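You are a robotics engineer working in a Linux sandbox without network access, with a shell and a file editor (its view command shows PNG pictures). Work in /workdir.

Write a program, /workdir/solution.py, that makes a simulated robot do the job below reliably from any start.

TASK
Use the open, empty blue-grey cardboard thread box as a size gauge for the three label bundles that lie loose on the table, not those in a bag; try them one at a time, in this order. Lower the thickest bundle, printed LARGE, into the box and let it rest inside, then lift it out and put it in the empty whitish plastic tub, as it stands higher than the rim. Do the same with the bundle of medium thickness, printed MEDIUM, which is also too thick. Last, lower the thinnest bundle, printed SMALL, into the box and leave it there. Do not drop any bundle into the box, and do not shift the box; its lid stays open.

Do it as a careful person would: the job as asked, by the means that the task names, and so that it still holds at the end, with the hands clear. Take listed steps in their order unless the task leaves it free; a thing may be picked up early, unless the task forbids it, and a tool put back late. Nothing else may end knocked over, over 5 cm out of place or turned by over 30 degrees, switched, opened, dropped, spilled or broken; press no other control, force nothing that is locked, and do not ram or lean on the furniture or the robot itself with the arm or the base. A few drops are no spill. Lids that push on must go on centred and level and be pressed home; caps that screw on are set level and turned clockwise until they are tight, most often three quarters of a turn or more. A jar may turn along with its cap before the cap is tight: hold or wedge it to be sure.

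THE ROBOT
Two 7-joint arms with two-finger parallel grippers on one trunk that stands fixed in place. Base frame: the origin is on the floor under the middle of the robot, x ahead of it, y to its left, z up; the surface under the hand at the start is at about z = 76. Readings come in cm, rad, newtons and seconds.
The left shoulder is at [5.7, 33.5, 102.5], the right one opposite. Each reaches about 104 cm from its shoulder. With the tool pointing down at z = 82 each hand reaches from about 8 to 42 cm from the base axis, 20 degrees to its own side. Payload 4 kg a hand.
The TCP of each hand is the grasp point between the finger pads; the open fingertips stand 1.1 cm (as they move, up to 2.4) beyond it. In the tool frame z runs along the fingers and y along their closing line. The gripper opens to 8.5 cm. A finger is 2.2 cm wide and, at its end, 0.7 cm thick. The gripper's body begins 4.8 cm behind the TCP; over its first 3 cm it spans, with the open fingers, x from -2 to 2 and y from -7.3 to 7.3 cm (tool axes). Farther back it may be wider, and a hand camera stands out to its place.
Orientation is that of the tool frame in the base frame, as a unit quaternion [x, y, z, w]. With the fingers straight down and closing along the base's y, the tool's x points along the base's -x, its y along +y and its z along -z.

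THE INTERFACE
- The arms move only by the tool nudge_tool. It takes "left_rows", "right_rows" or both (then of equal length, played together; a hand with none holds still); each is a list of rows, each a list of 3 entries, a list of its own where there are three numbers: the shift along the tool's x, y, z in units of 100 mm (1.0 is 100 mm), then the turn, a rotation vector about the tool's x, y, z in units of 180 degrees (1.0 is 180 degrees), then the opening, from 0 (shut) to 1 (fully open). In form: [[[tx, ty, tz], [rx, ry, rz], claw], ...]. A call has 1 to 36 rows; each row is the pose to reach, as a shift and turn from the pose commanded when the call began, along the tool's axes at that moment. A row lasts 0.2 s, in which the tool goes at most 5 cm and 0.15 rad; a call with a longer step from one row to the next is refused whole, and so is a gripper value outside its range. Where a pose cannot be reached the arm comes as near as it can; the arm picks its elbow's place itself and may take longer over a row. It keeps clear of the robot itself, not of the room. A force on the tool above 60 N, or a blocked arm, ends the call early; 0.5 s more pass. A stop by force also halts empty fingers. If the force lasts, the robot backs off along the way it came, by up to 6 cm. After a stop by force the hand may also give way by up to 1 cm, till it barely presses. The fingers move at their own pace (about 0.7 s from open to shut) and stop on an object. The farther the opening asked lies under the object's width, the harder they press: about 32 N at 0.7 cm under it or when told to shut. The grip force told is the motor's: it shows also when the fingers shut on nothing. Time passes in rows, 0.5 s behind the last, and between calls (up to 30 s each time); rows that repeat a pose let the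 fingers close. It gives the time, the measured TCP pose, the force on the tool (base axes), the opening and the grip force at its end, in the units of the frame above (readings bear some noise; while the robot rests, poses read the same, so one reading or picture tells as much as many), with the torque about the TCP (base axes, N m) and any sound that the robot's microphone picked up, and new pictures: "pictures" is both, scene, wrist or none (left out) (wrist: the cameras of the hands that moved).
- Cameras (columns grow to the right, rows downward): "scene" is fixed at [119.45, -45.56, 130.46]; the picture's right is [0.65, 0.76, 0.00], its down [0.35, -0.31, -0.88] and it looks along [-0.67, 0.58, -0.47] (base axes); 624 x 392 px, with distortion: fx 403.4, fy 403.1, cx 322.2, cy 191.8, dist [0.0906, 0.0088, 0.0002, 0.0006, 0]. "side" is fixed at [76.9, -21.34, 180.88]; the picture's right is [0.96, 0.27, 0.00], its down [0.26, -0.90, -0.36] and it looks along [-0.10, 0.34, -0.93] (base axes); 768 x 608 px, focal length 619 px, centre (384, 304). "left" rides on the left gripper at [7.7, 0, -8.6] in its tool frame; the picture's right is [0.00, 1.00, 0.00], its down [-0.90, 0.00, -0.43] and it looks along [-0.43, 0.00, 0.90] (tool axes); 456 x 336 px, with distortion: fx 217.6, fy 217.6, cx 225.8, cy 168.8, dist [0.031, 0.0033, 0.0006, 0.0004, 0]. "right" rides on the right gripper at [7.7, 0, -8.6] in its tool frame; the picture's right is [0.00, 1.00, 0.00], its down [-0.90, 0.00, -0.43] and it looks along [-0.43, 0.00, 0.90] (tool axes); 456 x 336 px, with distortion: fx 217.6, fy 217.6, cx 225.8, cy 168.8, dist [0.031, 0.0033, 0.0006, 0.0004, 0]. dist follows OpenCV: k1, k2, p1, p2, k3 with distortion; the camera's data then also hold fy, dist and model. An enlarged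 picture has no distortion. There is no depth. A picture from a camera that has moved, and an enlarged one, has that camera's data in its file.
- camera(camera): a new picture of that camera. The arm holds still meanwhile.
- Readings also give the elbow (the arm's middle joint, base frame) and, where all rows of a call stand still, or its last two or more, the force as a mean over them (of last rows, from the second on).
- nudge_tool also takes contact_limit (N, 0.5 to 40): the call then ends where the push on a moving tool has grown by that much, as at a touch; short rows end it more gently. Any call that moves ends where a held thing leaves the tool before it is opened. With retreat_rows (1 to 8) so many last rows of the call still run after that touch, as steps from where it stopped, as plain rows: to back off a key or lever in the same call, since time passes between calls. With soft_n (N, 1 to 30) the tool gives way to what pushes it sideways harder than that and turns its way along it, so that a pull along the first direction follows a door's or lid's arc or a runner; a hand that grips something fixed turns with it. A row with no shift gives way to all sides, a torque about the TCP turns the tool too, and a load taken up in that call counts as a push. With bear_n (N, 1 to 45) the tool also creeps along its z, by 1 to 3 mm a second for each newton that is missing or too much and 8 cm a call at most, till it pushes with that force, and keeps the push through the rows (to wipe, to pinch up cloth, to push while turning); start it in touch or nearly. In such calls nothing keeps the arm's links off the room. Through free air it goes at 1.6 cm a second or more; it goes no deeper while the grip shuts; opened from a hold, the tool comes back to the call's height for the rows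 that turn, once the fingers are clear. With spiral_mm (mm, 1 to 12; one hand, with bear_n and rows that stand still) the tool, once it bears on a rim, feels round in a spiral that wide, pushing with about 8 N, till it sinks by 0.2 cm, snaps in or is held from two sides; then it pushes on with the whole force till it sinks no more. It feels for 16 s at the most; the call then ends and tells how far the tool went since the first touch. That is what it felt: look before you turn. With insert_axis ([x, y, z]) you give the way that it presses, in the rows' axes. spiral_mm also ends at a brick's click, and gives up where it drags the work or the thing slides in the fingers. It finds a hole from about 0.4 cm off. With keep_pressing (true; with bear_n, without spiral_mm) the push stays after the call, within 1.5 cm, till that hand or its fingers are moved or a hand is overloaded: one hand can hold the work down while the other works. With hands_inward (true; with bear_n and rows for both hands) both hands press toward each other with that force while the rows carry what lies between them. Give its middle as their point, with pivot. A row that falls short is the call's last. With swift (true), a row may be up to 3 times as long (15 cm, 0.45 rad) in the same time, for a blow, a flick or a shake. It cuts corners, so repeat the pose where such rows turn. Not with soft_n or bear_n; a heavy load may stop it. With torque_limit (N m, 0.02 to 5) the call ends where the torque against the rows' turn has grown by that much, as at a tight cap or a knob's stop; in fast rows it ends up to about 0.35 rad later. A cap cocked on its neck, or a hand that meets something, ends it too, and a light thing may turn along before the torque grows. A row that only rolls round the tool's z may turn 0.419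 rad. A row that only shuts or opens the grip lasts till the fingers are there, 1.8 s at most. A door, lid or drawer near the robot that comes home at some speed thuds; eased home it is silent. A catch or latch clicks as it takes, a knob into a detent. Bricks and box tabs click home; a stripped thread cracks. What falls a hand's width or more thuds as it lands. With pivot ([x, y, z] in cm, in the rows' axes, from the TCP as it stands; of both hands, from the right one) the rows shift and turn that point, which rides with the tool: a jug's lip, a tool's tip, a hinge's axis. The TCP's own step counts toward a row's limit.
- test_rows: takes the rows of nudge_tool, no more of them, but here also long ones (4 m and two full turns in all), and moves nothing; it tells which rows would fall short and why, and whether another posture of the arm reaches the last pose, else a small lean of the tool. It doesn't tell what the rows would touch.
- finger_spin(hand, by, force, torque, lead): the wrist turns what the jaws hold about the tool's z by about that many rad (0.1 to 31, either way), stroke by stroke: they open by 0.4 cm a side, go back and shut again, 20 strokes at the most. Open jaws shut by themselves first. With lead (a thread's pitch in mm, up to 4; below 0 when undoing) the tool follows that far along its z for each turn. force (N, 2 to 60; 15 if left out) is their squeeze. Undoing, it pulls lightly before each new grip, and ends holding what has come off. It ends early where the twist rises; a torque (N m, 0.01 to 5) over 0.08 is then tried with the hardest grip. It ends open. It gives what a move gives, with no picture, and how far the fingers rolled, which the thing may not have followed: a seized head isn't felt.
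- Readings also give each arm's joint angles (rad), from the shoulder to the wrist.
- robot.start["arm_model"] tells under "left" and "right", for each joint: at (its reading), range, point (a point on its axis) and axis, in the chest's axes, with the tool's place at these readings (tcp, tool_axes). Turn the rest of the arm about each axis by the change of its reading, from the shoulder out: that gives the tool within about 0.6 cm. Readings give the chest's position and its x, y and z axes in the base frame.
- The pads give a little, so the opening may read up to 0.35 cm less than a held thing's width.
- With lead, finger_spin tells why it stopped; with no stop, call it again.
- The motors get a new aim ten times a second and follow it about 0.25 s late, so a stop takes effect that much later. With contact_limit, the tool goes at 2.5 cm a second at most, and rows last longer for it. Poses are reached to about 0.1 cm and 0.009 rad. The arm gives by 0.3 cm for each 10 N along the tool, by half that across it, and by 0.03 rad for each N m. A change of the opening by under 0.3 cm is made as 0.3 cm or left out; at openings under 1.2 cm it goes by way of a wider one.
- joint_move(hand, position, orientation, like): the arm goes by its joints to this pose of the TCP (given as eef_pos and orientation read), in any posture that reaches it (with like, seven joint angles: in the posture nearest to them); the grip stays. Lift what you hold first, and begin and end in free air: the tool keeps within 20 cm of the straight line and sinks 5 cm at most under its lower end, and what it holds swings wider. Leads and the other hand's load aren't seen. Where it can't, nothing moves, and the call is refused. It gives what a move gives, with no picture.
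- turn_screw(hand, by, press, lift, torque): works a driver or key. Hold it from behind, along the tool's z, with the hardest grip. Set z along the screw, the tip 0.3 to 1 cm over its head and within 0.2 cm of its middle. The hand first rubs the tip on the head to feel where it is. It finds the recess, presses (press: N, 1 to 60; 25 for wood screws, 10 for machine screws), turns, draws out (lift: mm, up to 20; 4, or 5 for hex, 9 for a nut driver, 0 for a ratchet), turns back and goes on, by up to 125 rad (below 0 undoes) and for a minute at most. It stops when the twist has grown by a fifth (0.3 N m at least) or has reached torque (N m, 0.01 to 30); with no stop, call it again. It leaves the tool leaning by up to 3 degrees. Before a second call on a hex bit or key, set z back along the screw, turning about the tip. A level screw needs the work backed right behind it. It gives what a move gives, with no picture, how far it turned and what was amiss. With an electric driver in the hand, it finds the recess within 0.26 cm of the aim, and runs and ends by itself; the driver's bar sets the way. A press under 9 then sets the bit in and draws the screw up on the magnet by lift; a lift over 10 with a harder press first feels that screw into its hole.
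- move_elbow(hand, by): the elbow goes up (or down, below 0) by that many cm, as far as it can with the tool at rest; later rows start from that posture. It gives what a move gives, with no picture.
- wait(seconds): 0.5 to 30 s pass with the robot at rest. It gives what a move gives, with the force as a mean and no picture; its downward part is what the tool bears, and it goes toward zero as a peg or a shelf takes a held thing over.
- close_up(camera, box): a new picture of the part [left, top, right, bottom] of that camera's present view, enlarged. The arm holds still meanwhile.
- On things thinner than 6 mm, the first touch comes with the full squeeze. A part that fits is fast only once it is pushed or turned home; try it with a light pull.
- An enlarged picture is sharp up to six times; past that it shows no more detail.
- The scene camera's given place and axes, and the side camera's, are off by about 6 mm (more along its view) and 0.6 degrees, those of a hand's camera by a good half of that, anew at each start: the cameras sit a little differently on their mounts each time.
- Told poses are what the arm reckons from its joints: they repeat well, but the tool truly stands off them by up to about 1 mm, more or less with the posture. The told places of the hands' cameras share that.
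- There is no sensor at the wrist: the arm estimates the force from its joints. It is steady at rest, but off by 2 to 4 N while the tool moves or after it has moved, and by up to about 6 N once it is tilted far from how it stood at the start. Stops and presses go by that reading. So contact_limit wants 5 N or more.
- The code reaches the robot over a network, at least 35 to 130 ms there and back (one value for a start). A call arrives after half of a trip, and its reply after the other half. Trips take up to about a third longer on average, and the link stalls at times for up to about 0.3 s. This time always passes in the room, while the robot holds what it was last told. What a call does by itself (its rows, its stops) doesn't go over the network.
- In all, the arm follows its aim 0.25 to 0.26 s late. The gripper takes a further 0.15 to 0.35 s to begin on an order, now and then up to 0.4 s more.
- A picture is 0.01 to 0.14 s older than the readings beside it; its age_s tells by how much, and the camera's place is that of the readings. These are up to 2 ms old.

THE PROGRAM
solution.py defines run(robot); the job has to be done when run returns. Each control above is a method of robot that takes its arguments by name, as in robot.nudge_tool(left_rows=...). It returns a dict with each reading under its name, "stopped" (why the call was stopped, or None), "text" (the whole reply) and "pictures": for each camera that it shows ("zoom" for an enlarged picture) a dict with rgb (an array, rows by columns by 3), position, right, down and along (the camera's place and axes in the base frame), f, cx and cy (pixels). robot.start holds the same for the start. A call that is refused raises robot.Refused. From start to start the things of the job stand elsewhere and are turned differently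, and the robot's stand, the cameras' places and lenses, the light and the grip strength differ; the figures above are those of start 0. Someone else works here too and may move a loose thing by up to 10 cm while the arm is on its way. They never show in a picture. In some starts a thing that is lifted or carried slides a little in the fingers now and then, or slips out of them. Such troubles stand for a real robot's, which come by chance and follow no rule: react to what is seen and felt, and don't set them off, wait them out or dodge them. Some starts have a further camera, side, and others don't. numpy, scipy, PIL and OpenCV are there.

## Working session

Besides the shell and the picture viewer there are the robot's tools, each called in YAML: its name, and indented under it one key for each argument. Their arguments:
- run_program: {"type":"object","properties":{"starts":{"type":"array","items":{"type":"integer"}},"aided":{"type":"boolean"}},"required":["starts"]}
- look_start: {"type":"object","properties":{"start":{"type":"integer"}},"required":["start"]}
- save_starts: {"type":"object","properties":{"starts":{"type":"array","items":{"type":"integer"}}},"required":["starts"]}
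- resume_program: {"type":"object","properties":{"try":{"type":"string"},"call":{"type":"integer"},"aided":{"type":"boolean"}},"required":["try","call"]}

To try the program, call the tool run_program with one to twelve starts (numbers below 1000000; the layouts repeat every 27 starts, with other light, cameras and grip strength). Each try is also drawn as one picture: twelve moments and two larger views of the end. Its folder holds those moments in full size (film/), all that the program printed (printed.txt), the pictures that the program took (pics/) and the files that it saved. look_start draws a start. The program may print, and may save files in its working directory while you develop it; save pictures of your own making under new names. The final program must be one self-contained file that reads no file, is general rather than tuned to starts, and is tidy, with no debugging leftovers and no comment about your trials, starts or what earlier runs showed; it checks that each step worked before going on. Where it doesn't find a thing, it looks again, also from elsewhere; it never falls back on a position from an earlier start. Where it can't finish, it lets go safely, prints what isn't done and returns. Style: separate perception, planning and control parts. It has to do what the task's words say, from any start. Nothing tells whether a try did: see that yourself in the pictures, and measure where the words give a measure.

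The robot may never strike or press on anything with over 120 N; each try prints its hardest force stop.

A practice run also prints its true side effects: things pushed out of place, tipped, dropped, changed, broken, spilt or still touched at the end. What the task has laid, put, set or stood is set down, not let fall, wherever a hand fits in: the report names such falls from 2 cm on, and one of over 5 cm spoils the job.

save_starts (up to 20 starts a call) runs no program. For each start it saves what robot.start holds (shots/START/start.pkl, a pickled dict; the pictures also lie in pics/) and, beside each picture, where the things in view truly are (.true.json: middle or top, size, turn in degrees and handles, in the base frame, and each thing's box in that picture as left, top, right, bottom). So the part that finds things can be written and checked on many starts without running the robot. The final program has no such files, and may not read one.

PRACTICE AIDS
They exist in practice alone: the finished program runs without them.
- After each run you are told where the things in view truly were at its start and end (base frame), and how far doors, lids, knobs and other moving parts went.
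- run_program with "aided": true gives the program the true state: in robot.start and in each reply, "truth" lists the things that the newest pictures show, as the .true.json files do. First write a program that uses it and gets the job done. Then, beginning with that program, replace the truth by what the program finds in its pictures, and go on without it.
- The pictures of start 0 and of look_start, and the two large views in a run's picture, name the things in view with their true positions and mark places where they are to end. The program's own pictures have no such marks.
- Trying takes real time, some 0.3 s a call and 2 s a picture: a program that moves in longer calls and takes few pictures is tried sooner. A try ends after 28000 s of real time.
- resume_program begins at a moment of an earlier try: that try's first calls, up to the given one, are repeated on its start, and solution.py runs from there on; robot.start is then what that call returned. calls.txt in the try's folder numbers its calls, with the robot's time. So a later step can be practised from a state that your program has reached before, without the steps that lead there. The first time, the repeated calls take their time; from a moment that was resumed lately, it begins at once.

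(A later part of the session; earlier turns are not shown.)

```bash
cd /workdir; cat src/a_geometry.py src/b_perception.py
```

```text
"""Gauge three label bundles in an open thread box and sort them.

Lengths are in cm and angles in rad. Poses are 4 x 4 matrices in the robot's base frame.
"""
import functools
import itertools
from dataclasses import dataclass

import cv2
import numpy as np
from scipy import ndimage
from scipy.optimize import least_squares
from scipy.spatial.transform import Rotation

# ======================================================================================
# Geometry: poses, and the shapes of the hand and of the things
# ======================================================================================

UP = np.array([0.0, 0.0, 1.0])
TABLE_Z = 76.0
FULL_GAP = 8.5
CAMERA_PLACE = np.array([7.7, 0.0, -8.6])       # in the tool frame
CAMERA_AXIS = np.array([-0.43, 0.0, 0.903])
SIDES = {"left": 1.0, "right": -1.0}
rad = np.radians


def pose(position, rotation=np.eye(3)):
    matrix = np.eye(4)
    matrix[:3, :3] = rotation
    matrix[:3, 3] = position
    return matrix


def shifted(frame, offset):
    return pose(frame[:3, 3] + offset, frame[:3, :3])


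def to_base(frame, points):
    return points @ frame[:3, :3].T + frame[:3, 3]


def to_local(frame, points):
    return (points - frame[:3, 3]) @ frame[:3, :3]


def turn(vector):
    return cv2.Rodrigues(np.asarray(vector, float))[0]


def turn_vector(rotation):
    return Rotation.from_matrix(rotation).as_rotvec()


def direction(azimuth):
    return np.array([np.cos(azimuth), np.sin(azimuth), 0.0])


def azimuth_of(vector):
    return np.arctan2(vector[1], vector[0])


def wrap(angle):
    return (angle + np.pi) % (2 * np.pi) - np.pi


def tool_axes(heading, lean=np.zeros(3)):
    """A downward tool with its camera toward `heading`, its fingers leant along `lean`."""
    return turn(np.cross(lean, UP)) @ turn(UP * heading) @ np.diag([1.0, -1.0, -1.0])


def heading_and_lean(axes):
    """The inverse of tool_axes."""
    level = axes[:, 2] * [1, 1, 0]
    sine = np.linalg.norm(level)
    lean = level * np.arctan2(sine, -axes[2, 2]) / max(sine, 1e-9)
    return azimuth_of(turn(np.cross(UP, lean)) @ axes[:, 0]), lean


def outline(corners, step):
    """Points along a closed polygon, and the unit direction of the edge at each."""
    points, tangents = [], []
    for a, b in zip(corners, np.roll(corners, -1, axis=0)):
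        length = np.linalg.norm(b - a)
        count = int(np.ceil(length / step))
        points.append(a + np.outer(np.arange(count) / count, b - a))
        tangents.append(np.tile((b - a) / length, (count, 1)))
    return np.vstack(points), np.vstack(tangents)


def block_corners(half):
    return np.array(list(itertools.product((-1, 1), repeat=3))) * half


def block_distance(points, half):
    """Signed distance from points to a block that is centred on the origin."""
    excess = np.abs(points) - half
    return np.linalg.norm(np.maximum(excess, 0), axis=-1) + np.minimum(excess.max(axis=-1), 0)


def fingertip(gap):
    """How far the fingertips stand beyond the TCP: the fingers swing on links."""
    return np.sqrt(5.715 ** 2 - (gap / 2 - 0.5) ** 2) - 3.25


def hand_parts(gap):
    """The hand as convex prisms: each is a range of the tool's x and a polygon in its y and z."""
    face, tip = gap / 2, fingertip(gap)
    knuckle = (np.interp(gap, (0, 3.5, 8.5), (5.7, 6.15, 6.4)), np.interp(gap, (0, 3.5, 8.5), (-6.3, -7.3, -8.9)))
    joint = (face + 2.55, tip - 5.0)
    finger = [
        ((-1.1, 1.1), [(face, tip), (face + 0.7, tip), (face + 1.3, tip - 0.7), (face + 1.3, tip - 4), (face, tip - 4)]),
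        ((-1.35, 1.35), [(face + 0.2, tip - 4), (face + 1.3, tip - 3.8), (joint[0] + 0.5, joint[1] + 0.45),
                         (knuckle[0] + 0.62, knuckle[1] + 0.15), (knuckle[0] + 0.3, knuckle[1] - 0.6), (3.5, -9.3)]),
        ((-1.9, 1.9), [(face + 0.2, tip - 4.6), (face + 1.3, tip - 4.8), (2.0, -8.5), (0.5, -8.0)]),
    ]
    parts = [(span, np.array(polygon) * [side, 1]) for span, polygon in finger for side in (-1, 1)]
    palm = ((-2.0, 2.0), np.array([(-2, -5), (2, -5), (4.3, -8.6), (3.8, -10.5), (-3.8, -10.5), (-4.3, -8.6)]))
    blocks = [((-3.8, 3.8), 2.8, (-10.4, -20)), ((-2.8, 2.8), 3.8, (-10.4, -20)), ((-5.7, -3.2), 1.7, (-8.4, -12.4)),
              ((6.4, 9.9), 1.4, (-8.5, -12)), ((3.8, 6.4), 0.7, (-10.2, -13)), ((3.8, 7.8), 4.6, (-13.8, -17))]
    return parts + [palm] + [(span, np.array([(-y, z[0]), (y, z[0]), (y, z[1]), (-y, z[1])])) for span, y, z in blocks]


@functools.lru_cache(maxsize=None)
def hand_points(gap):
    """Points on the hand's surface, in the tool frame, dense where it may meet a thin rim."""
    points = []
    for (low, high), polygon in hand_parts(gap):
        rim = outline(polygon, 0.45 if polygon[:, 1].max() > -8 else 1.0)[0]
        for x in np.linspace(low, high, 2 + int((high - low) / 3)):
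            points.append(np.column_stack([np.full(len(rim), x), rim]))
    return np.vstack(points)


@dataclass
class Bundle:
    """A bundle of labels. Its frame is at its middle: x along it, y across it, z through the pile."""
    LENGTH, WIDTH = 5.6, 3.5
    THICKNESS = {"LARGE": 3.2, "MEDIUM": 2.4, "SMALL": 1.6}
    name: str
    frame: np.ndarray

    @classmethod
    def size_of(cls, name):
        return np.array([cls.LENGTH, cls.WIDTH, cls.THICKNESS[name]])

    @property
    def half(self):
        return self.size_of(self.name) / 2

    @property
    def centre(self):
        return self.frame[:3, 3]

    @property
    def corners(self):
        return to_base(self.frame, block_corners(self.half))

    @property
    def top(self):
        return self.corners[:, 2].max()

    @property
    def lies_flat(self):
        return abs(self.frame[2, 2]) > 0.9

    def distance(self, points):
        return block_distance(to_local(self.frame, points), self.half)

    def framed_like(self, other):
        """The same bundle, with the one of its four equivalent frames that is nearest to another's."""
        flips = [np.diag(signs) for signs in ((1, 1, 1, 1), (-1, -1, 1, 1), (-1, 1, -1, 1), (1, -1, -1, 1))]
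        return Bundle(self.name, max((self.frame @ flip for flip in flips), key=lambda f: np.trace(f.T @ other.frame)))

    def offset_from(self, other):
        """How far its corners are, at most, from those of another."""
        return np.linalg.norm(self.framed_like(other).corners - other.corners, axis=1).max()


@dataclass
class Box:
    """The open box. Its frame is at the middle of the rim, with x toward the hinge of the lid."""
    HALF_LENGTH, HALF_WIDTH, WALL, DEPTH, HEIGHT = 5.5, 4.75, 0.4, 2.0, 2.4
    LID_LENGTH, LID_HALF_WIDTH, LID_SLOPE = 11.1, 4.85, rad(30)
    frame: np.ndarray

    @property
    def centre(self):
        return self.frame[:3, 3]

    @property
    def floor(self):
        return self.centre[2] - self.DEPTH

    @property
    def lid(self):
        slope = turn([0, -self.LID_SLOPE, 0])
        return self.frame @ pose([self.HALF_LENGTH, 0, 0.15] + slope[:, 0] * self.LID_LENGTH / 2, slope)

    def distance(self, points):
        """Signed distance to the box, to the stack under it and to its lid."""
        local = to_local(self.frame, points)
        outside = block_distance(local + 10 * UP, [self.HALF_LENGTH + 0.3, self.HALF_WIDTH + 0.5, 10])
        hollow = block_distance(local - (10 - self.DEPTH) * UP,
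                                [self.HALF_LENGTH - self.WALL, self.HALF_WIDTH - self.WALL, 10])
        lid = block_distance(to_local(self.lid, points), [self.LID_LENGTH / 2, self.LID_HALF_WIDTH, 0.2])
        return np.minimum(np.maximum(outside, -hollow), lid)

    def holds(self, bundle):
        corners = to_local(self.frame, bundle.corners)
        within = np.abs(corners[:, :2]).max(axis=0) < [self.HALF_LENGTH, self.HALF_WIDTH]
        return within.all() and abs(corners[:, 2].min() + self.DEPTH) < 0.5


@dataclass
class Tub:
    """The round tub, placed by the middle of its rim."""
    RADIUS, LIP, TAPER, HEIGHT, DEPTH = 7.35, 0.52, 0.057, 11.8, 11.4
    centre: np.ndarray

    @property
    def floor(self):
        return self.centre[2] - self.DEPTH

    def distance(self, points, stray=0.0):
        """Distance to the tub's wall, wherever within `stray` of its place the tub may be."""
        local = points - self.centre
        middle = self.RADIUS - self.LIP / 2 + self.TAPER * np.minimum(local[..., 2], 0)
        across = np.hypot(local[..., 0], local[..., 1]) - middle
        return np.hypot(np.maximum(np.abs(across) - self.LIP / 2 - stray, 0), np.maximum(local[..., 2], 0))

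    def surrounds(self, point):
        return np.linalg.norm((point - self.centre)[:2]) < self.RADIUS and point[2] < self.centre[2]


# ======================================================================================
# Perception: the things lie on dark cloth and are measured in the hand cameras' pictures
# ======================================================================================

WORK_AREA = np.array([[26.0, -45.0], [104.0, 48.0]])


def grid(low, high, step, z):
    """A level grid of points; its rows run along the base's x and its columns along y."""
    x, y = np.meshgrid(np.arange(low[0], high[0], step), np.arange(low[1], high[1], step), indexing="ij")
    return np.stack([x, y, np.full_like(x, z)], axis=-1)


def grid_round(centre, half, step, z):
    return grid(centre[:2] - half, centre[:2] + half + step / 2, step, z)


class View:
    """A hand camera's picture, scaled so that the cloth is a neutral grey of about 1."""

    def __init__(self, picture, mount, hiders):
        """`hiders` are the corner points of the convex things that ride in front of the camera."""
        u, _, vt = np.linalg.svd(np.array([picture["right"], picture["down"], picture["along"]]).T)
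        self.told = pose(picture["position"], u @ vt)
        self.frame = self.told @ mount
        self.focal = np.array([picture["f"], picture.get("fy", picture["f"])])
        self.middle = np.array([picture["cx"], picture["cy"]]) - 0.5
        self.lens = np.array(picture.get("dist", np.zeros(5)), float)
        rgb = picture["rgb"].astype(np.float32)
        self.clear = self._not_behind(hiders, rgb.shape[:2])
        grey = rgb.mean(axis=2)
        low, high = np.percentile(grey[self.clear], [15, 50])
        cloth = rgb[self.clear & (grey >= low) & (grey <= high)].mean(axis=0)
        self.rgb = rgb / np.maximum(cloth, 1)
        self.grey = self.rgb.mean(axis=2)

    def _not_behind(self, hiders, shape):
        hidden = np.zeros(shape, np.uint8)
        for corners in hiders:
            pixels = np.clip(self.project(corners), -2000, 2000).astype(np.int32)
            cv2.fillConvexPoly(hidden, cv2.convexHull(pixels), 1)
        hidden[:2] = 1
        return cv2.dilate(hidden, np.ones((13, 13), np.uint8)) == 0

    def pale(self):
        """1 on what is much lighter than the cloth, 0 on the cloth."""
        return np.clip(self.rgb.min(axis=2) - 1.4, 0, 1)

    def blue(self):
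        """About 1 on the box's blue-grey, 0 on the cloth and on white or green things."""
        red, green, blue = cv2.split(cv2.GaussianBlur(self.rgb, (0, 0), 0.7))
        tint = np.minimum(blue - red, 5 * (blue - green) + 0.3) - 0.5 * np.maximum(red - 2.5, 0)
        return np.clip(tint, 0, 1.5)

    def project(self, points):
        local = to_local(self.frame, points)
        depth = np.maximum(local[..., 2], 0.5)
        x, y = local[..., 0] / depth, local[..., 1] / depth
        k1, k2, p1, p2, k3 = self.lens
        r2 = x * x + y * y
        radial = 1 + r2 * (k1 + r2 * (k2 + r2 * k3))
        bent = np.stack([x * radial + 2 * p1 * x * y + p2 * (r2 + 2 * x * x),
                         y * radial + p1 * (r2 + 2 * y * y) + 2 * p2 * x * y], axis=-1)
        return bent * self.focal + self.middle

    def sample(self, image, points):
        """The image's values at a 2-D array of points; NaN where a point isn't in view."""
        pixels = np.clip(self.project(points), -5, 5000).astype(np.float32)
        seen = np.where(self.clear, image, np.nan).astype(np.float32)
        return cv2.remap(seen, pixels[..., 0], pixels[..., 1], cv2.INTER_LINEAR, borderValue=np.nan)

    def slant(self, points):
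        """The angle from the vertical under which points are seen."""
        ray = self.frame[:3, 3] - points
        return np.arctan2(np.hypot(ray[..., 0], ray[..., 1]), ray[..., 2])


def least(maps):
    """Cell by cell, the lowest value that any of the maps knows."""
    return np.fmin.reduce(list(maps))


def match_cloth(first, second, reach):
    """Pairs of cells at which two maps of the cloth's mottling agree; NaN is where it is covered."""
    half = 12
    usable = ndimage.minimum_filter(np.isfinite(first + second), 2 * half + 1, mode="constant")
    first, second = np.nan_to_num(first), np.nan_to_num(second)
    pairs = []
    span = half + reach
    for row, col in itertools.product(*(range(span, size - span, 12) for size in usable.shape)):
        if not usable[row, col]:
            continue
        fit = cv2.matchTemplate(second[row - span:row + span + 1, col - span:col + span + 1],
                                first[row - half:row + half + 1, col - half:col + half + 1], cv2.TM_CCOEFF_NORMED)
        i, j = np.unravel_index(fit.argmax(), fit.shape)
        if fit[i, j] > 0.6 and 0 < min(i, j) and max(i, j) < 2 * reach:
            peak = [i + parabola_peak(fit[i - 1:i + 2, j]), j + parabola_peak(fit[i, j - 1:j + 2])]
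            pairs.append([row, col, row + peak[0] - reach, col + peak[1] - reach])
    return np.reshape(pairs, (-1, 2, 2))


def parabola_peak(values):
    return (values[2] - values[0]) / max(2 * (2 * values[1] - values[0] - values[2]), 1e-9)


def calibrate_mount(views):
    """How a camera truly sits on its mount: the correction under which its views of the cloth agree."""
    step = 0.2
    table = grid(*WORK_AREA, step, TABLE_Z)
    error = np.zeros(6)

    def mount(guess):
        return pose(guess[:3], turn(guess[3:]))

    def on_table(view, guess, rays):
        frame = view.told @ mount(guess)
        rays = rays @ frame[:3, :3].T
        return frame[:2, 3] + rays[:, :2] * ((TABLE_Z - frame[2, 3]) / rays[:, 2:])

    def mismatch(guess, matches):
        apart = [(on_table(a, guess, p) - on_table(b, guess, q)).ravel() / 0.1 for a, p, b, q in matches]
        return np.concatenate(apart + [guess[:3] / 0.4, guess[3:] / 0.006])

    for reach in (9, 3):
        maps = []
        for view in views:
            grey = view.sample(view.grey, table)
            bare = (grey < 2.2) & (view.slant(table) < rad(52))
            level = np.log(np.nan_to_num(grey, nan=1.0) + 0.2)
            mottle = cv2.GaussianBlur(level, (0, 0), 1.2) - cv2.GaussianBlur(level, (0, 0), 5)
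            maps.append(np.where(bare, mottle, np.nan).astype(np.float32))
        matches = []
        for (a, map_a), (b, map_b) in itertools.combinations(zip(views, maps), 2):
            cells = match_cloth(map_a, map_b, reach)
            points = table[0, 0] + np.pad(cells, ((0, 0), (0, 0), (0, 1))) * step
            matches.append((a, to_local(a.frame, points[:, 0]), b, to_local(b.frame, points[:, 1])))
        error = least_squares(mismatch, error, loss="cauchy", args=(matches,)).x
        for view in views:
            view.frame = view.told @ mount(error)
    return mount(error)


def shape_contrast(image, inward, band):
    """For every cell, how much lighter a shape centred there is than a band round it.

    `inward` gives each kernel cell's depth inside the shape's outline, negative outside of it.
    """
    inner = np.clip(0.5 + inward / 0.15, 0, 1) * (inward < band[0])
    outer = np.clip(0.5 - inward / 0.15, 0, 1) * (inward > -band[1])
    kernel = inner / inner.sum() - outer / outer.sum()
    return cv2.filter2D(np.nan_to_num(image), -1, kernel.astype(np.float32), borderType=cv2.BORDER_REPLICATE)


def rectangle_contrast(image, step, half, yaw, band):
    cells = grid_round(np.zeros(2), step * np.ceil((np.hypot(*half) + band[1]) / step), step, 0) @ turn(UP * yaw)
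    return shape_contrast(image, -(np.abs(cells[..., :2]) - half).max(axis=-1), band)


def peaks(score, least_score, spacing):
    """The cells of a map's local maxima, best first."""
    cells = np.argwhere((score == ndimage.maximum_filter(score, spacing)) & (score > least_score))
    return [tuple(cell) for cell in sorted(cells, key=lambda cell: -score[tuple(cell)])]


def agreement(views, centre, z, radius=3.0):
    """How alike the views show a level disc at height z: near 1 where a printed face lies there."""
    patch = grid_round(centre, radius, radius / 18, z)
    inside = np.linalg.norm((patch - centre)[..., :2], axis=-1) < radius
    details = []
    for view in views:
        grey = view.sample(view.grey, patch)
        known = np.isfinite(grey)
        if known[inside].mean() > 0.85:
            grey = np.where(known, grey, np.nanmean(grey))
            detail = (cv2.GaussianBlur(grey, (0, 0), 0.9) - cv2.GaussianBlur(grey, (0, 0), 5))[inside]
            detail -= detail.mean()
            details.append(detail / max(np.linalg.norm(detail), 1e-6))
    if len(details) < 2:
        return 0.0
    return float((np.array(details) @ np.array(details).T)[np.triu_indices(len(details), 1)].mean())


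@dataclass
class Face:
    """The top face of a pale block, as found in several views."""
    centre: np.ndarray
    picture: np.ndarray
    points: np.ndarray
    STEP = 0.1

    def fit(self, name, upright_axis):
        """The bundle that would show this face with that axis of its own upright, and how well it fits."""
        first, second = (upright_axis + 1) % 3, (upright_axis + 2) % 3
        half = Bundle.size_of(name) / 2
        near = np.linalg.norm((self.points - self.centre)[..., :2], axis=-1) < 1.8

        def best_at(yaw):
            score = rectangle_contrast(self.picture, self.STEP, half[[first, second]], yaw, (0.4, 0.4))
            cell = np.unravel_index(np.where(near, score, -1).argmax(), score.shape)
            return score[cell], yaw, cell

        rough = max(map(best_at, rad(np.arange(0, 180, 6))))[1]
        score, yaw, cell = max(map(best_at, rough + rad(np.arange(-5, 5.5))))
        axes = np.zeros((3, 3))
        axes[:, [first, second, upright_axis]] = turn(UP * yaw)
        return float(score), Bundle(name, pose(self.points[cell] - UP * half[upright_axis], axes))


def find_faces(views, low, high, support):
    """The top faces of the pale, bundle-sized blocks that stand on a surface at height `support`."""
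    step = 0.25
    points = grid(low, high, step, support + 1.2)
    footprint = least(view.sample(view.pale, points + UP * rise) for view in views for rise in (-0.6, 0.3))
    footprint = ndimage.grey_closing(np.nan_to_num(footprint), 7)
    score = np.max([rectangle_contrast(footprint, step, np.array(half), yaw, (9, 1.2))
                    for half in ((2.8, 1.75), (2.8, 0.9), (1.75, 1.1)) for yaw in rad(np.arange(0, 180, 15))], axis=0)
    faces = []
    for cell in peaks(score, 0.4, 13)[:12]:
        centre = points[cell]
        steep = [view for view in views if view.slant(centre) < rad(48)]
        likeness, z = max((agreement(steep, centre, z), z) for z in support + np.arange(-0.4, 6.4, 0.1))
        if likeness > 0.45 and z > support + 0.8:
            inner, height = max((agreement(steep, centre, h, 1.3), h) for h in z + np.arange(-0.4, 1.3, 0.04))
            z = height if inner > 0.75 else z
            patch = grid_round(centre, 5.5, Face.STEP, z)
            maps = [view.sample(view.grey, patch) for view in steep]
            middle = slice(35, -35)
            maps = [m / np.nanpercentile(m[middle, middle], 75) for m in maps if np.isfinite(m[middle, middle]).any()]
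            faces.append(Face(np.append(centre[:2], z), np.minimum(least(maps), 1), patch))
    return faces


def identify(face, support, known):
    """The bundle whose size, in some way of lying, agrees best with a face and its height, and its score."""
    found = []
    for name, axis in itertools.product(Bundle.THICKNESS, range(3)):
        expected = name in known and np.linalg.norm((known[name].centre - face.centre)[:2]) < 1.5
        error = face.centre[2] - support - Bundle.size_of(name)[axis]
        off = max(abs(error) - 0.3 * expected, 0)
        if off < 0.45:
            score, bundle = face.fit(name, axis)
            bundle.frame[2, 3] -= error / 2
            found.append((score - 0.3 * off + 0.04 * (axis == 2), bundle))
    return max(found, key=lambda entry: entry[0], default=(0, None))


def find_bundles(views, low, high, support, known):
    """The bundles that the views show on a surface, by name; `known` tells where they were before."""
    found = [identify(face, support, known) for face in find_faces(views, low, high, support)]
    return {bundle.name: bundle for score, bundle in sorted(found, key=lambda entry: entry[0]) if score > 0.25}


def fit_outline(views, channel, model, guess):
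    """Move a model's outline onto the edges where `channel` drops outward.

    `model` turns parameters into points on the outline and the directions along it and outward. The
    result is the fitted parameters and the share of the outline in view that lies on such an edge.
    """
    for reach in (1.6, 0.8, 0.4):
        offsets = np.linspace(-reach, reach, 33)
        points, tangent, outward = model(guess)
        edges = []
        for view in views:
            profile = view.sample(channel(view), points[:, None] + offsets[:, None] * outward[:, None])
            drop = -ndimage.gaussian_filter1d(profile, 0.12 / (offsets[1] - offsets[0]), axis=1, order=1)
            drop = drop / (offsets[1] - offsets[0]) * (1 - 0.3 * (offsets / reach) ** 2)
            seen = np.flatnonzero(np.isfinite(drop).all(axis=1))
            best = drop[seen].argmax(axis=1)
            strong = drop[seen, best] > 0.5
            index = seen[strong]
            edge = view.project(points[index] + offsets[best[strong], None] * outward[index])
            along = view.project(points[index] + 0.1 * tangent[index]) - view.project(points[index])
            normal = along[:, ::-1] * [1, -1] / np.linalg.norm(along, axis=1, keepdims=True)
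            edges.append((view, index, edge, normal, len(seen)))

        def misfit(parameters):
            moved = model(parameters)[0]
            pixels = [((view.project(moved[index]) - edge) * normal).sum(axis=1) for view, index, edge, normal, _ in edges]
            return np.concatenate(pixels + [0.1 * (parameters - guess)])

        solution = least_squares(misfit, guess, loss="cauchy", f_scale=0.7)
        guess = solution.x
    on_edge = np.sum(np.abs(solution.fun[:-len(guess)]) < 1.2)
    return guess, on_edge / max(sum(edge[-1] for edge in edges), 30)


def fit_tub(views, tub):
    ring = np.array([direction(angle) for angle in np.linspace(0, 2 * np.pi, 48, endpoint=False)])
    steep = [view for view in views if view.slant(tub.centre) < rad(50)]
    centre, share = fit_outline(steep, lambda view: view.grey,
                                lambda middle: (middle + Tub.RADIUS * ring, np.cross(UP, ring), ring), tub.centre)
    stands_on_table = abs(centre[2] - TABLE_Z - Tub.HEIGHT) < 1.0
    return Tub(centre) if share > 0.5 and stands_on_table else None


def find_tub(views, low, high, must_be_empty):
    """The tub shows as a pale disc both at its foot and at its rim; when empty, it is plain inside."""
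    step = 0.4
    points = grid(low, high, step, TABLE_Z + Tub.HEIGHT)
    footprint = least(view.sample(view.pale, points - UP * drop) for view in views for drop in (0.3, Tub.DEPTH))
    footprint = ndimage.grey_closing(np.nan_to_num(footprint), 5)
    radius = np.linalg.norm(grid_round(np.zeros(2), 9.2, step, 0), axis=-1)
    score = shape_contrast(footprint, Tub.RADIUS - 0.6 - radius, (9, 2.5))
    for cell in peaks(score, 0.25, 21)[:6]:
        tub = fit_tub(views, Tub(points[cell]))
        if tub and not (must_be_empty and print_in_tub(views, tub)[0] > 0.5):
            return tub
    return None


def print_in_tub(views, tub):
    """The print that shows through the tub's mouth: its area in cm^2, and where the largest mark lies."""
    step = 0.1
    points = grid_round(tub.centre, Tub.RADIUS, step, tub.centre[2])
    mouth = np.linalg.norm(points - tub.centre, axis=-1) < Tub.RADIUS - 1.2
    view = min(views, key=lambda view: view.slant(tub.centre) + np.isnan(view.sample(view.grey, points)[mouth]).mean())
    green = view.sample(view.rgb[..., 1], points)
    known = np.isfinite(green)
    green = np.where(known, green, np.median(green[known]) if known.any() else 1)
    marks = mouth & known & (green < 0.7 * ndimage.grey_closing(green, 15))
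    if not marks.any():
        return 0.0, tub.centre
    density = ndimage.gaussian_filter(marks.astype(float), 6)
    ray = points[np.unravel_index(density.argmax(), density.shape)] - view.frame[:3, 3]
    spots = [view.frame[:3, 3] + ray * (z - view.frame[2, 3]) / ray[2] for z in tub.floor + np.arange(1.2, 10, 0.1)]
    return marks.sum() * step ** 2, max(spots, key=lambda spot: agreement(views, spot, spot[2], 1.6))


def box_at(parameters):
    return Box(pose(parameters[:3], turn(UP * parameters[3])))


def box_outline(parameters):
    """The outline of the rim and the lid, without the hinge between them."""
    box = box_at(parameters)
    pieces = []
    for frame, half, hinge in ((box.frame, (Box.HALF_LENGTH, Box.HALF_WIDTH, 0), 1),
                               (box.lid, (Box.LID_LENGTH / 2, Box.LID_HALF_WIDTH, 0), -1)):
        corners = np.array([(1, -1, 0), (1, 1, 0), (-1, 1, 0), (-1, -1, 0)]) * half
        rim, along = outline(corners, 0.8)
        outward = np.cross(along, UP)
        piece = np.array([to_base(frame, rim + 0.4 * along), along @ frame[:3, :3].T, outward @ frame[:3, :3].T])
        pieces.append(piece[:, outward[:, 0] * hinge < 0.5])
    return np.concatenate(pieces, axis=1)


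def fit_box(views, box):
    """The box fitted from a rough guess, and the share of its outline that was found."""
    steep = [view for view in views if view.slant(box.centre) < rad(40)]
    guess = np.append(box.centre, azimuth_of(box.frame[:3, 0]))
    parameters, share = fit_outline(steep, lambda view: view.blue, box_outline, guess)
    return box_at(parameters), share


def find_box(views, low, high):
    """Box and lid show as a long blue patch; which end is the lid, and how high it stands, is tried out."""
    step, half = 0.5, np.array([Box.HALF_LENGTH + 4.8, Box.HALF_WIDTH])
    fits = []
    for stack in range(1, 5):
        points = grid(low, high, step, TABLE_Z + stack * (Box.HEIGHT + 0.15))
        maps = np.array([np.where(view.slant(points) < rad(40), view.sample(view.blue, points), np.nan) for view in views])
        blue = np.nansum(maps, axis=0) / np.maximum(np.isfinite(maps).sum(axis=0), 1)
        yaws = rad(np.arange(0, 180, 6))
        score = np.array([rectangle_contrast(blue.astype(np.float32), step, half, yaw, (9, 2)) for yaw in yaws])
        best, *cell = np.unravel_index(score.argmax(), score.shape)
        for yaw, back in itertools.product((yaws[best], yaws[best] + np.pi), (4.5, 6.0, 7.5)):
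            centre = points[tuple(cell)] - back * direction(yaw)
            fits.append(fit_box(views, box_at(np.append(centre, yaw))))
    box, share = max(fits, key=lambda fit: fit[1])
    return box if share > 0.35 else None


def clutter_heights(views):
    """For each square cm of the work area, how high things may stand there: what no view sees through."""
    table = grid(*WORK_AREA, 1.0, TABLE_Z)
    covers = [ndimage.grey_closing(np.clip(view.rgb.max(axis=2) - 1.5, 0, 1), 7) for view in views]
    heights = np.zeros(table.shape[:2])
    for height in np.arange(0.5, 13):
        cover = least(view.sample(image, table + height * UP) for view, image in zip(views, covers))
        heights[ndimage.binary_opening(~(cover < 0.3), np.ones((2, 2)))] = height + 0.5
    return table, heights
```

```bash
cd /workdir; cat src/c_planning.py src/d_control.py
```

```text
# ======================================================================================
# Planning: which hand takes a bundle how, where it lets go, and by which way it goes
# ======================================================================================

APPROACH_PLAY = 2.0     # how much wider than a bundle the fingers stand when they go round it
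RELEASE_PLAY = 0.9      # and when they let it go
TUB_MARGIN = 0.35       # least room between the hand and the tub
ROUTE_MARGIN = 2.5      # and between a travelling hand or its load and anything
STRAY = 10.0            # how far someone may have moved a loose thing


@dataclass(eq=False)
class Reach:
    """What one arm can reach, judged by where its wrist has to be and how it has to bend and roll."""
    side: float
    shoulder: np.ndarray
    upper_arm: float
    forearm: float
    wrist_to_tcp: float

    @classmethod
    def from_start(cls, start, hand):
        model = start["arm_model"][hand]
        chest = pose(start["chest position"], np.array(start["chest axes"]).T)
        shoulder, elbow, wrist = np.array(model["point"])[1::2]
        lengths = np.linalg.norm([elbow - shoulder, wrist - elbow, wrist - model["tcp"]], axis=1)
        return cls(SIDES[hand], to_base(chest, shoulder), *lengths)

    def outward(self, point):
        """The azimuth from the shoulder to a point."""
        return azimuth_of(point - self.shoulder)

    def roll(self, tool):
        """The camera's heading from the outward direction, counted the way the last joint winds."""
        seam = self.side * rad(20)
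        return wrap(heading_and_lean(tool[:3, :3])[0] - self.outward(tool[:3, 3]) + seam) - seam

    def stretch_and_bend(self, tool):
        """How much farther the arm could stretch, and the wrist's bend with the elbow up."""
        to_wrist = tool[:3, 3] - self.wrist_to_tcp * tool[:3, 2] - self.shoulder
        distance = np.linalg.norm(to_wrist)
        cosine = (distance ** 2 + self.forearm ** 2 - self.upper_arm ** 2) / (2 * distance * self.forearm)
        slope = np.arcsin(to_wrist[2] / distance) - np.arccos(np.clip(cosine, -1, 1))
        forearm = np.cos(slope) * direction(azimuth_of(to_wrist)) + np.sin(slope) * UP
        return self.upper_arm + self.forearm - distance, np.arccos(np.clip(forearm @ tool[:3, 2], -1, 1))

    def strain(self, tool):
        """0 for an easy pose, more near a limit, infinite beyond."""
        stretch, bend = self.stretch_and_bend(tool)
        roll = abs(self.roll(tool))
        if stretch < 0.4 or not 0.25 < bend < 1.85 or roll > rad(140):
            return np.inf
        return (0.15 * max(3 - stretch, 0) + 3 * max(1 - stretch, 0)
                + 2 * max(0.5 - bend, 0) + 2 * max(bend - 1.65, 0) + 0.1 * roll ** 2)

    def raised(self, tool, z):
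        """The pose over another at height z, drawn toward the shoulder where the arm is too short."""
        tool = shifted(tool, max(z - tool[2, 3], 0) * UP)
        lack = max(0.8 - self.stretch_and_bend(tool)[0], 0)
        return shifted(tool, -1.1 * lack * direction(self.outward(tool[:3, 3])))

    def between(self, start, end, shares):
        """Poses on the straight way between two, rolling the way that the last joint can go."""
        rolls = self.roll(start), self.roll(end)
        leans = [heading_and_lean(tool[:3, :3])[1] for tool in (start, end)]
        poses = []
        for share in shares:
            position = start[:3, 3] + share * (end[:3, 3] - start[:3, 3])
            heading = rolls[0] + share * (rolls[1] - rolls[0]) + self.outward(position)
            poses.append(pose(position, tool_axes(heading, leans[0] + share * (leans[1] - leans[0]))))
        return poses

    def viewpoint(self, target, distance, roll=0.0, lean=rad(25), aside=np.zeros(3)):
        """A pose whose camera looks at a target, shifted by `aside`, and leant otherwise if the arm needs it."""
        outward = self.outward(target)
        options = []
        for extra in rad(np.arange(-24, 41, 2)):
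            axes = tool_axes(outward + roll, (lean + extra) * direction(outward))
            tool = pose(target + aside - axes @ (CAMERA_PLACE + distance * CAMERA_AXIS), axes)
            options.append((min(self.strain(tool), 100) + abs(extra), tool))
        return min(options, key=lambda option: option[0])[1]

    def viewpoints_round(self, target, distance):
        """Looks from the left, from before or beyond, and from the right; none has the target behind the fingers."""
        outward = direction(self.outward(target))
        left, back = 0.28 * distance * np.cross(UP, outward), -0.13 * distance * outward
        far = np.linalg.norm((target - self.shoulder)[:2]) > 62
        return [self.viewpoint(target, distance, aside=back + left),
                self.viewpoint(target, distance, lean=rad(42 if far else 0), aside=back),
                self.viewpoint(target, distance, aside=back - left)]


@dataclass
class Scene:
    """What is known of the table."""
    box: Box
    tub: Tub
    bundles: dict
    clutter: np.ndarray = None

    def set_clutter(self, table, heights):
        """Keep the distance to whatever stands on the table besides the things of the job."""
        known = np.linalg.norm((table - self.tub.centre)[..., :2], axis=-1) < Tub.RADIUS + 3
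        known |= self.box.distance(table + UP * (self.box.centre[2] + 1 - TABLE_Z)) < 4.5
        for bundle in self.bundles.values():
            known |= bundle.distance(table) < 1.8
        free = np.where(known, 0, heights)[..., None] <= np.arange(0.5, 25)
        self.clutter = ndimage.distance_transform_edt(free) - 0.5

    def clutter_distance(self, points):
        cells = np.round(points - [*WORK_AREA[0], TABLE_Z + 0.5]).astype(int)
        cells = np.clip(cells, 0, np.array(self.clutter.shape) - 1)
        return self.clutter[cells[..., 0], cells[..., 1], cells[..., 2]]

    def other_bundles(self, without):
        return [bundle for name, bundle in self.bundles.items() if name != without]

    def distance(self, points, without=None):
        """Distance from points to the table, the box, the tub and the bundles but one."""
        things = [self.box, self.tub] + self.other_bundles(without)
        return np.min([points[..., 2] - TABLE_Z] + [thing.distance(points) for thing in things], axis=0)

    def move_tub(self, tub):
        """Take note of the tub's new place; what lies in it has gone along."""
        for name, bundle in self.bundles.items():
            if self.tub.surrounds(bundle.centre):
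                self.bundles[name] = Bundle(name, shifted(bundle.frame, tub.centre - self.tub.centre))
        self.tub = tub

    def fallen(self, bundle):
        """Where to look first for a bundle that has fallen: straight under where it was."""
        over_box = np.all(np.abs(to_local(self.box.frame, bundle.centre)[:2]) < [Box.HALF_LENGTH, Box.HALF_WIDTH])
        spot = np.append(bundle.centre[:2], self.box.floor if over_box else TABLE_Z)
        return Bundle(bundle.name, flat_frames(bundle.name, spot, [azimuth_of(bundle.frame[:3, 0])])[0])

    def seat_in_tub(self, without):
        """The middle of the tub's floor, or of the top of what lies on it."""
        for other in self.other_bundles(without):
            if self.tub.surrounds(other.centre):
                return np.append(other.centre[:2], other.top)
        return np.append(self.tub.centre[:2], self.tub.floor)


@dataclass
class Grasp:
    """A way of holding a bundle: its pose in the tool frame, and its width between the fingers."""
    hold: np.ndarray
    width: float
    cost: float

    def tool_for(self, frame):
        return frame @ np.linalg.inv(self.hold)


@dataclass
class Carry:
    """One pick and one place by one hand; `withdraw` is the direction in which the hand leaves."""
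    hand: str
    grasp: Grasp
    pick: np.ndarray
    place: np.ndarray
    withdraw: np.ndarray
    cost: float


def grasps_of(bundle):
    """Grasps from above, leant about the closing line, at the middle or at an end, deep or shallow."""
    upright = np.abs(bundle.frame[2, :3]).argmax()
    height = 2 * bundle.half[upright]
    for closing in set(range(3)) - {upright}:
        width, room = 2 * bundle.half[closing], bundle.half[3 - upright - closing] - 1.2
        for sign, lean in itertools.product((1, -1), rad(np.arange(-22.5, 46, 7.5))):
            across = sign * bundle.frame[:3, closing]
            ahead = np.cross(UP, across)
            axes = tool_axes(azimuth_of(ahead), lean * ahead)
            deepest = height - 0.4 - 1.1 * abs(np.sin(lean))
            bites = {min(2.3, deepest), min(1.4, deepest)}
            for bite, offset in itertools.product(bites, {0, max(room, 0), -max(room, 0)}):
                tip = bundle.centre + (offset + bite / 2 * np.tan(lean)) * ahead + (height / 2 - bite) * UP
                tool = pose(tip - fingertip(width) * axes[:, 2], axes)
                cost = (1.5 * lean ** 2 + 0.15 * abs(offset) + 0.4 * max(1.8 - bite, 0) + 3 * max(1.0 - bite, 0)
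                        + 0.6 * (width > Bundle.WIDTH))
                yield Grasp(np.linalg.inv(tool) @ bundle.frame, width, cost)


def hand_cost(scene, reach, tool, gaps, name):
    """The cost of standing at a pose and going straight up from it; infinite where that can't be done."""
    cost = max(reach.strain(tool), reach.strain(shifted(tool, 3.5 * UP)))
    if cost == np.inf:
        return cost
    points = to_base(tool, np.vstack([hand_points(round(gap, 1)) for gap in gaps]))
    room = scene.distance(points, without=name)
    if room.min() < 0.25:
        return np.inf
    body_room = room[np.linalg.norm(points - tool[:3, 3], axis=1) > 4.5].min()
    clutter = scene.clutter_distance(points[::3])
    return (cost + 0.5 * max(2.5 - body_room, 0) + 6 * max(0.9 - body_room, 0)
            + 0.5 * max(2.5 - clutter.min(), 0) + 10 * np.mean(clutter < 0.5))


def pick_cost(scene, reach, bundle, grasp):
    gaps = (grasp.width, grasp.width + approach_play(scene, bundle))
    return grasp.cost + hand_cost(scene, reach, grasp.tool_for(bundle.frame), gaps, bundle.name)


def approach_play(scene, bundle):
    """The fingers open less where there is little room beside the bundle."""
    others = [np.linalg.norm(other.centre - bundle.centre) for other in scene.other_bundles(bundle.name)]
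    cramped = scene.box.distance(bundle.centre) < 6 or min(others, default=np.inf) < 7.5
    return 0.6 * APPROACH_PLAY if cramped else APPROACH_PLAY


def flat_frames(name, spot, yaws, print_down=False):
    """A bundle lying flat on a spot, at each of some yaws."""
    axes = np.diag([1.0, -1.0, -1.0]) if print_down else np.eye(3)
    return [pose(spot + UP * Bundle.THICKNESS[name] / 2, turn(UP * yaw) @ axes) for yaw in yaws]


def cheapest(options, limit=np.inf):
    """The best of (lower bound, function giving the full Carry) pairs, working out as few as need be."""
    best = None
    for bound, complete in sorted(options, key=lambda option: option[0]):
        if bound >= limit:
            break
        carry = complete()
        if carry.cost < limit:
            best, limit = carry, carry.cost
    return best


def plan_to_frames(scene, reaches, bundle, frames, limit=np.inf):
    """The best carry that sets a bundle down in one of the given poses, or None."""
    def complete(hand, grasp, pick, place, picking):
        gaps = (grasp.width, grasp.width + RELEASE_PLAY)
        return Carry(hand, grasp, pick, place, UP, picking() + hand_cost(scene, reaches[hand], place, gaps, bundle.name))

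    options = []
    for (hand, reach), grasp in itertools.product(reaches.items(), grasps_of(bundle)):
        pick = grasp.tool_for(bundle.frame)
        bound = grasp.cost + reach.strain(pick)
        if bound >= limit:
            continue
        picking = functools.cache(functools.partial(pick_cost, scene, reach, bundle, grasp))
        for frame in frames:
            place = grasp.tool_for(frame)
            if place[2, 2] < -0.6:
                options.append((bound + reach.strain(place), functools.partial(complete, hand, grasp, pick, place, picking)))
    return cheapest(options, limit)


def plan_to_box(scene, reaches, bundle, limit=np.inf):
    """Into the middle of the box, lying flat and roughly along it, so that the fingers have room."""
    yaws = azimuth_of(scene.box.frame[:3, 0]) + rad(np.add.outer([0, 180], [-15, 0, 15]).ravel())
    spot = np.append(scene.box.centre[:2], scene.box.floor)
    frames = flat_frames(bundle.name, spot, yaws)
    if not bundle.lies_flat:
        frames += flat_frames(bundle.name, spot, yaws, print_down=True)
    return plan_to_frames(scene, reaches, bundle, frames, limit)


@functools.lru_cache(maxsize=8)
def poses_in_tub(reach, centre):
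    """For several leans, the deepest reachable poses at which the hand fits into the tub's mouth."""
    tub = Tub(np.array(centre))
    points = np.vstack([hand_points(gap) for gap in (Bundle.WIDTH, Bundle.WIDTH + RELEASE_PLAY)])
    outward = reach.outward(tub.centre)
    poses = []
    for lean, ahead in itertools.product(rad(np.arange(-10, 46, 5)), np.arange(-2, 1.6, 0.5)):
        axes = tool_axes(outward, lean * direction(outward))
        mouth = pose(tub.centre + ahead * direction(outward), axes)
        placed, deepest = to_base(mouth, points), None
        for depth in np.arange(1, 7, 0.25):
            if tub.distance(placed + depth * axes[:, 2]).min() < TUB_MARGIN:
                break
            deepest = shifted(mouth, depth * axes[:, 2])
        if deepest is not None and max(reach.strain(shifted(deepest, -back * axes[:, 2])) for back in (0, 12)) < np.inf:
            poses.append(deepest)
    return np.reshape(poses, (-1, 4, 4))


def release_in_tub(scene, poses, grasp, name):
    """Among the hand's poses, the one that lays a bundle down most gently: (cost, pose)."""
    tub, half = scene.tub, Bundle.size_of(name) / 2
    *middle, support = scene.seat_in_tub(without=name)
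    frames = poses @ grasp.hold
    corners = np.einsum("nij,kj->nki", frames[:, :3, :3], block_corners(half)) + frames[:, None, :3, 3]
    fingers = poses[:, :3, 2]
    too_deep = np.maximum(support - corners[..., 2].min(axis=1), 0) / -fingers[:, 2]
    way = corners - (too_deep[:, None] + np.arange(0, 10, 0.5)[:, None, None])[..., None] * fingers[:, None]
    level = np.abs(frames[:, 2, 2])
    fall = frames[:, 2, 3] - too_deep * fingers[:, 2] - half[2] - support
    off_middle = np.linalg.norm((frames[:, :3, 3] - too_deep[:, None] * fingers)[:, :2] - middle, axis=1)
    cost = 0.5 * fall + 1.2 * np.maximum(fall - 1.8, 0) + 0.1 * off_middle ** 2
    cost[(tub.distance(way).min(axis=(0, 2)) < 0.6) | (level < np.cos(rad(41)))] = np.inf
    best = cost.argmin()
    return cost[best], shifted(poses[best], -too_deep[best] * fingers[best])


def plan_to_tub(scene, reaches, bundle, limit=np.inf):
    """As far down into the tub as the hand fits, onto its floor or onto what lies there."""
    def complete(hand, grasp, placing, place):
        cost = pick_cost(scene, reaches[hand], bundle, grasp) + placing + reaches[hand].strain(place)
        return Carry(hand, grasp, grasp.tool_for(bundle.frame), place, -place[:3, 2], cost)

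    options = []
    for hand, reach in reaches.items():
        poses = poses_in_tub(reach, tuple(scene.tub.centre))
        for grasp in grasps_of(bundle):
            bound = grasp.cost + reach.strain(grasp.tool_for(bundle.frame))
            if bound < limit and len(poses) and grasp.width <= Bundle.WIDTH:
                placing, place = release_in_tub(scene, poses, grasp, bundle.name)
                options.append((bound + placing, functools.partial(complete, hand, grasp, placing, place)))
    return cheapest(options, limit)


def free_spot(scene, reaches, bundle):
    """A spot of bare table that both hands reach with ease, with room all round it."""
    table = grid(*WORK_AREA, 2.0, TABLE_Z)
    ring = table + 3 * UP
    things = [scene.box, scene.tub] + scene.other_bundles(bundle.name)
    room = np.min([scene.clutter_distance(table)] + [thing.distance(ring) for thing in things], axis=0)
    room[np.linalg.norm((table - scene.tub.centre)[..., :2], axis=-1) < Tub.RADIUS] = 0
    awkward = np.max([np.abs(np.linalg.norm((table - reach.shoulder)[..., :2], axis=-1) - 60) for reach in reaches.values()], axis=0)
    score = np.minimum(room, 13) - 0.6 * np.maximum(awkward - 7, 0) - 0.08 * np.linalg.norm(table - bundle.centre, axis=-1)
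    return table[np.unravel_index(score.argmax(), score.shape)]


def plan_to_free_spot(scene, reaches, hand, load):
    """The tool's pose that lays a bundle, held as it is, on bare table."""
    reach = reaches[hand]
    spot = free_spot(scene, reaches, scene.bundles[load.name])
    places = []
    for roll, lean in itertools.product(rad(np.arange(-90, 91, 15)), rad(np.arange(-22.5, 46, 7.5))):
        heading = reach.outward(spot) + roll
        axes = tool_axes(heading, lean * direction(heading))
        corners = load.corners @ axes.T
        place = pose(spot - np.append(corners.mean(axis=0)[:2], corners[:, 2].min()), axes)
        places.append((min(reach.strain(place), 100) + 2 * corners[:, 2].mean() - 2 * corners[:, 2].min(), place))
    return min(places, key=lambda option: option[0])[1]


def plan_step(scene, reaches, bundle, plan_to_goal, detour_cost):
    """The next carry toward a goal and whether it gets there.

    Where no single grasp serves well, the bundle is first laid on the table, turned so that one does.
    """
    direct = plan_to_goal(scene, reaches, bundle)
    best, limit = direct, direct.cost if direct else np.inf
    if limit < detour_cost + 0.5:
        return direct, True
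    spot = free_spot(scene, reaches, bundle)
    for yaw in rad(np.arange(0, 180, 30)):
        frames = flat_frames(bundle.name, spot, (yaw, yaw + np.pi))
        onward = plan_to_goal(scene, reaches, Bundle(bundle.name, frames[0]), limit - detour_cost)
        if onward is None:
            continue
        if not bundle.lies_flat:
            frames += flat_frames(bundle.name, spot, (yaw, yaw + np.pi), print_down=True)
        first = plan_to_frames(scene, reaches, bundle, frames, limit - detour_cost - onward.cost)
        if first:
            best, limit = first, first.cost + detour_cost + onward.cost
    return best, best is direct


def plan_route(scene, reach, start, goal, points, without):
    """The lowest poses over a start and a goal between which `points` of the tool frame pass clear of all things."""
    for z in min(start[2, 3], goal[2, 3]) + np.arange(0, 24, 1.5):
        ends = reach.raised(start, z), reach.raised(goal, z)
        swept = np.array([to_base(tool, points) for tool in reach.between(*ends, np.linspace(0, 1, 30))])
        room = [scene.distance(swept, without), scene.clutter_distance(swept), scene.tub.distance(swept, STRAY)]
        if np.min(room) > ROUTE_MARGIN:
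            break
    return ends


# ======================================================================================
# Control: moving an arm, feeling for a touch, gripping and taking pictures
# ======================================================================================

class Setback(Exception):
    """A step went wrong, and may be tried again after a new look."""


class Unfinished(Exception):
    """The job can't be carried on."""


class Arm:
    """One arm with its gripper and its camera."""
    MAX_ROWS = 36
    SQUEEZE = 1.0           # how far under a bundle's width the fingers are told to go
    TOUCH = 6.0             # N

    def __init__(self, robot, hand):
        self.robot, self.hand = robot, hand
        self.reach = Reach.from_start(robot.start, hand)
        self.readings = robot.start
        self.opening = FULL_GAP
        self.mount = np.eye(4)
        self.load = None    # the bundle in the fingers, in the tool frame
        self.lost = None    # the bundle that has just slipped out, where it was then

    @property
    def tool(self):
        rotation = Rotation.from_quat(self.readings[f"{self.hand}_orientation"])
        return pose(self.readings[f"{self.hand}_eef_pos"], rotation.as_matrix())

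    @property
    def gap(self):
        return float(np.clip(self.readings[f"{self.hand}_finger_gap"], 0, FULL_GAP))

    @property
    def carried(self):
        return Bundle(self.load.name, self.tool @ self.load.frame)

    @property
    def points(self):
        """Points on the hand and on its load, in the tool frame."""
        points = hand_points(round(self.gap, 1))[::4]
        return np.vstack([points, self.load.corners]) if self.load else points

    def is_at(self, goal, within=0.35):
        apart = np.linalg.inv(self.tool) @ goal
        return np.linalg.norm(apart[:3, 3]) < within and np.linalg.norm(turn_vector(apart[:3, :3])) < within / 18

    def play(self, poses, **options):
        """Go through poses, one in a row; tells whether the arm was stopped on the way."""
        tool = self.tool
        rows = [[(to_local(tool, step[:3, 3]) / 10).tolist(),
                 (turn_vector(tool[:3, :3].T @ step[:3, :3]) / np.pi).tolist(),
                 self.opening / FULL_GAP] for step in poses]
        self.readings = self.robot.nudge_tool(**{f"{self.hand}_rows": rows}, **options)
        if self.load and self.gap < self.opening + 0.35 * self.SQUEEZE:
            self.lost, self.load = self.carried, None
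            raise Setback(f"{self.lost.name} has slipped out of the fingers")
        return bool(self.readings["stopped"])

    def move(self, goal):
        """Go straight to a pose through free air, easing in and out."""
        stride, swing = (3.0, 0.11) if self.load else (4.4, 0.135)
        way = self.reach.between(self.tool, goal, np.linspace(0, 1, 11))
        pace = max(max(np.linalg.norm(b[:3, 3] - a[:3, 3]) / stride,
                       np.linalg.norm(turn_vector(a[:3, :3].T @ b[:3, :3])) / swing) for a, b in zip(way, way[1:]))
        count = int(np.ceil(15 * pace)) + 1
        if count > self.MAX_ROWS:
            self.move(way[5])
            self.move(goal)
        elif pace > 0.003:
            shares = np.linspace(0, 1, count + 1)[1:]
            if self.play(self.reach.between(self.tool, goal, shares ** 2 * (3 - 2 * shares))):
                raise Setback(f"the {self.hand} arm was stopped: {self.readings['stopped']}")

    def feel(self, goal, creep=0.0):
        """Go straight to a nearby pose, the last `creep` cm very slowly; tells whether a touch ended it."""
        length = np.linalg.norm(goal[:3, 3] - self.tool[:3, 3])
        slow = np.arange(0, min(creep, length), 0.08)
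        to_go = np.concatenate([slow, np.arange(0.08 * len(slow), length + 0.01, 0.4)])[::-1]
        way = self.reach.between(self.tool, goal, 1 - to_go / max(length, 0.01))
        for first in range(0, len(way), self.MAX_ROWS):
            if self.play(way[first:first + self.MAX_ROWS], contact_limit=self.TOUCH):
                return True
            if not self.is_at(way[:first + self.MAX_ROWS][-1], 1.5):
                raise Setback(f"the {self.hand} arm falls short")
        return False

    def set_opening(self, opening):
        self.load, self.lost, self.opening = None, None, min(opening, FULL_GAP)
        self.play([self.tool])

    def grip(self, name, grasp):
        """Shut the fingers on a bundle, and check by their gap that they have it."""
        self.set_opening(grasp.width - self.SQUEEZE)
        if abs(self.gap - grasp.width) > 0.45:
            raise Setback(f"the fingers stopped at {self.gap:.1f} cm, not on {name}")
        self.load = Bundle(name, grasp.hold)

    def look(self):
        hiders = [np.array([(x, y, z) for x in span for y, z in polygon]) for span, polygon in hand_parts(self.gap)[:7]]
        if self.load:
            hiders.append(to_base(self.load.frame, block_corners(self.load.half + 0.5)))
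        picture = self.robot.camera(camera=self.hand)["pictures"][self.hand]
        return View(picture, self.mount, [to_base(self.tool, corners) for corners in hiders])
```

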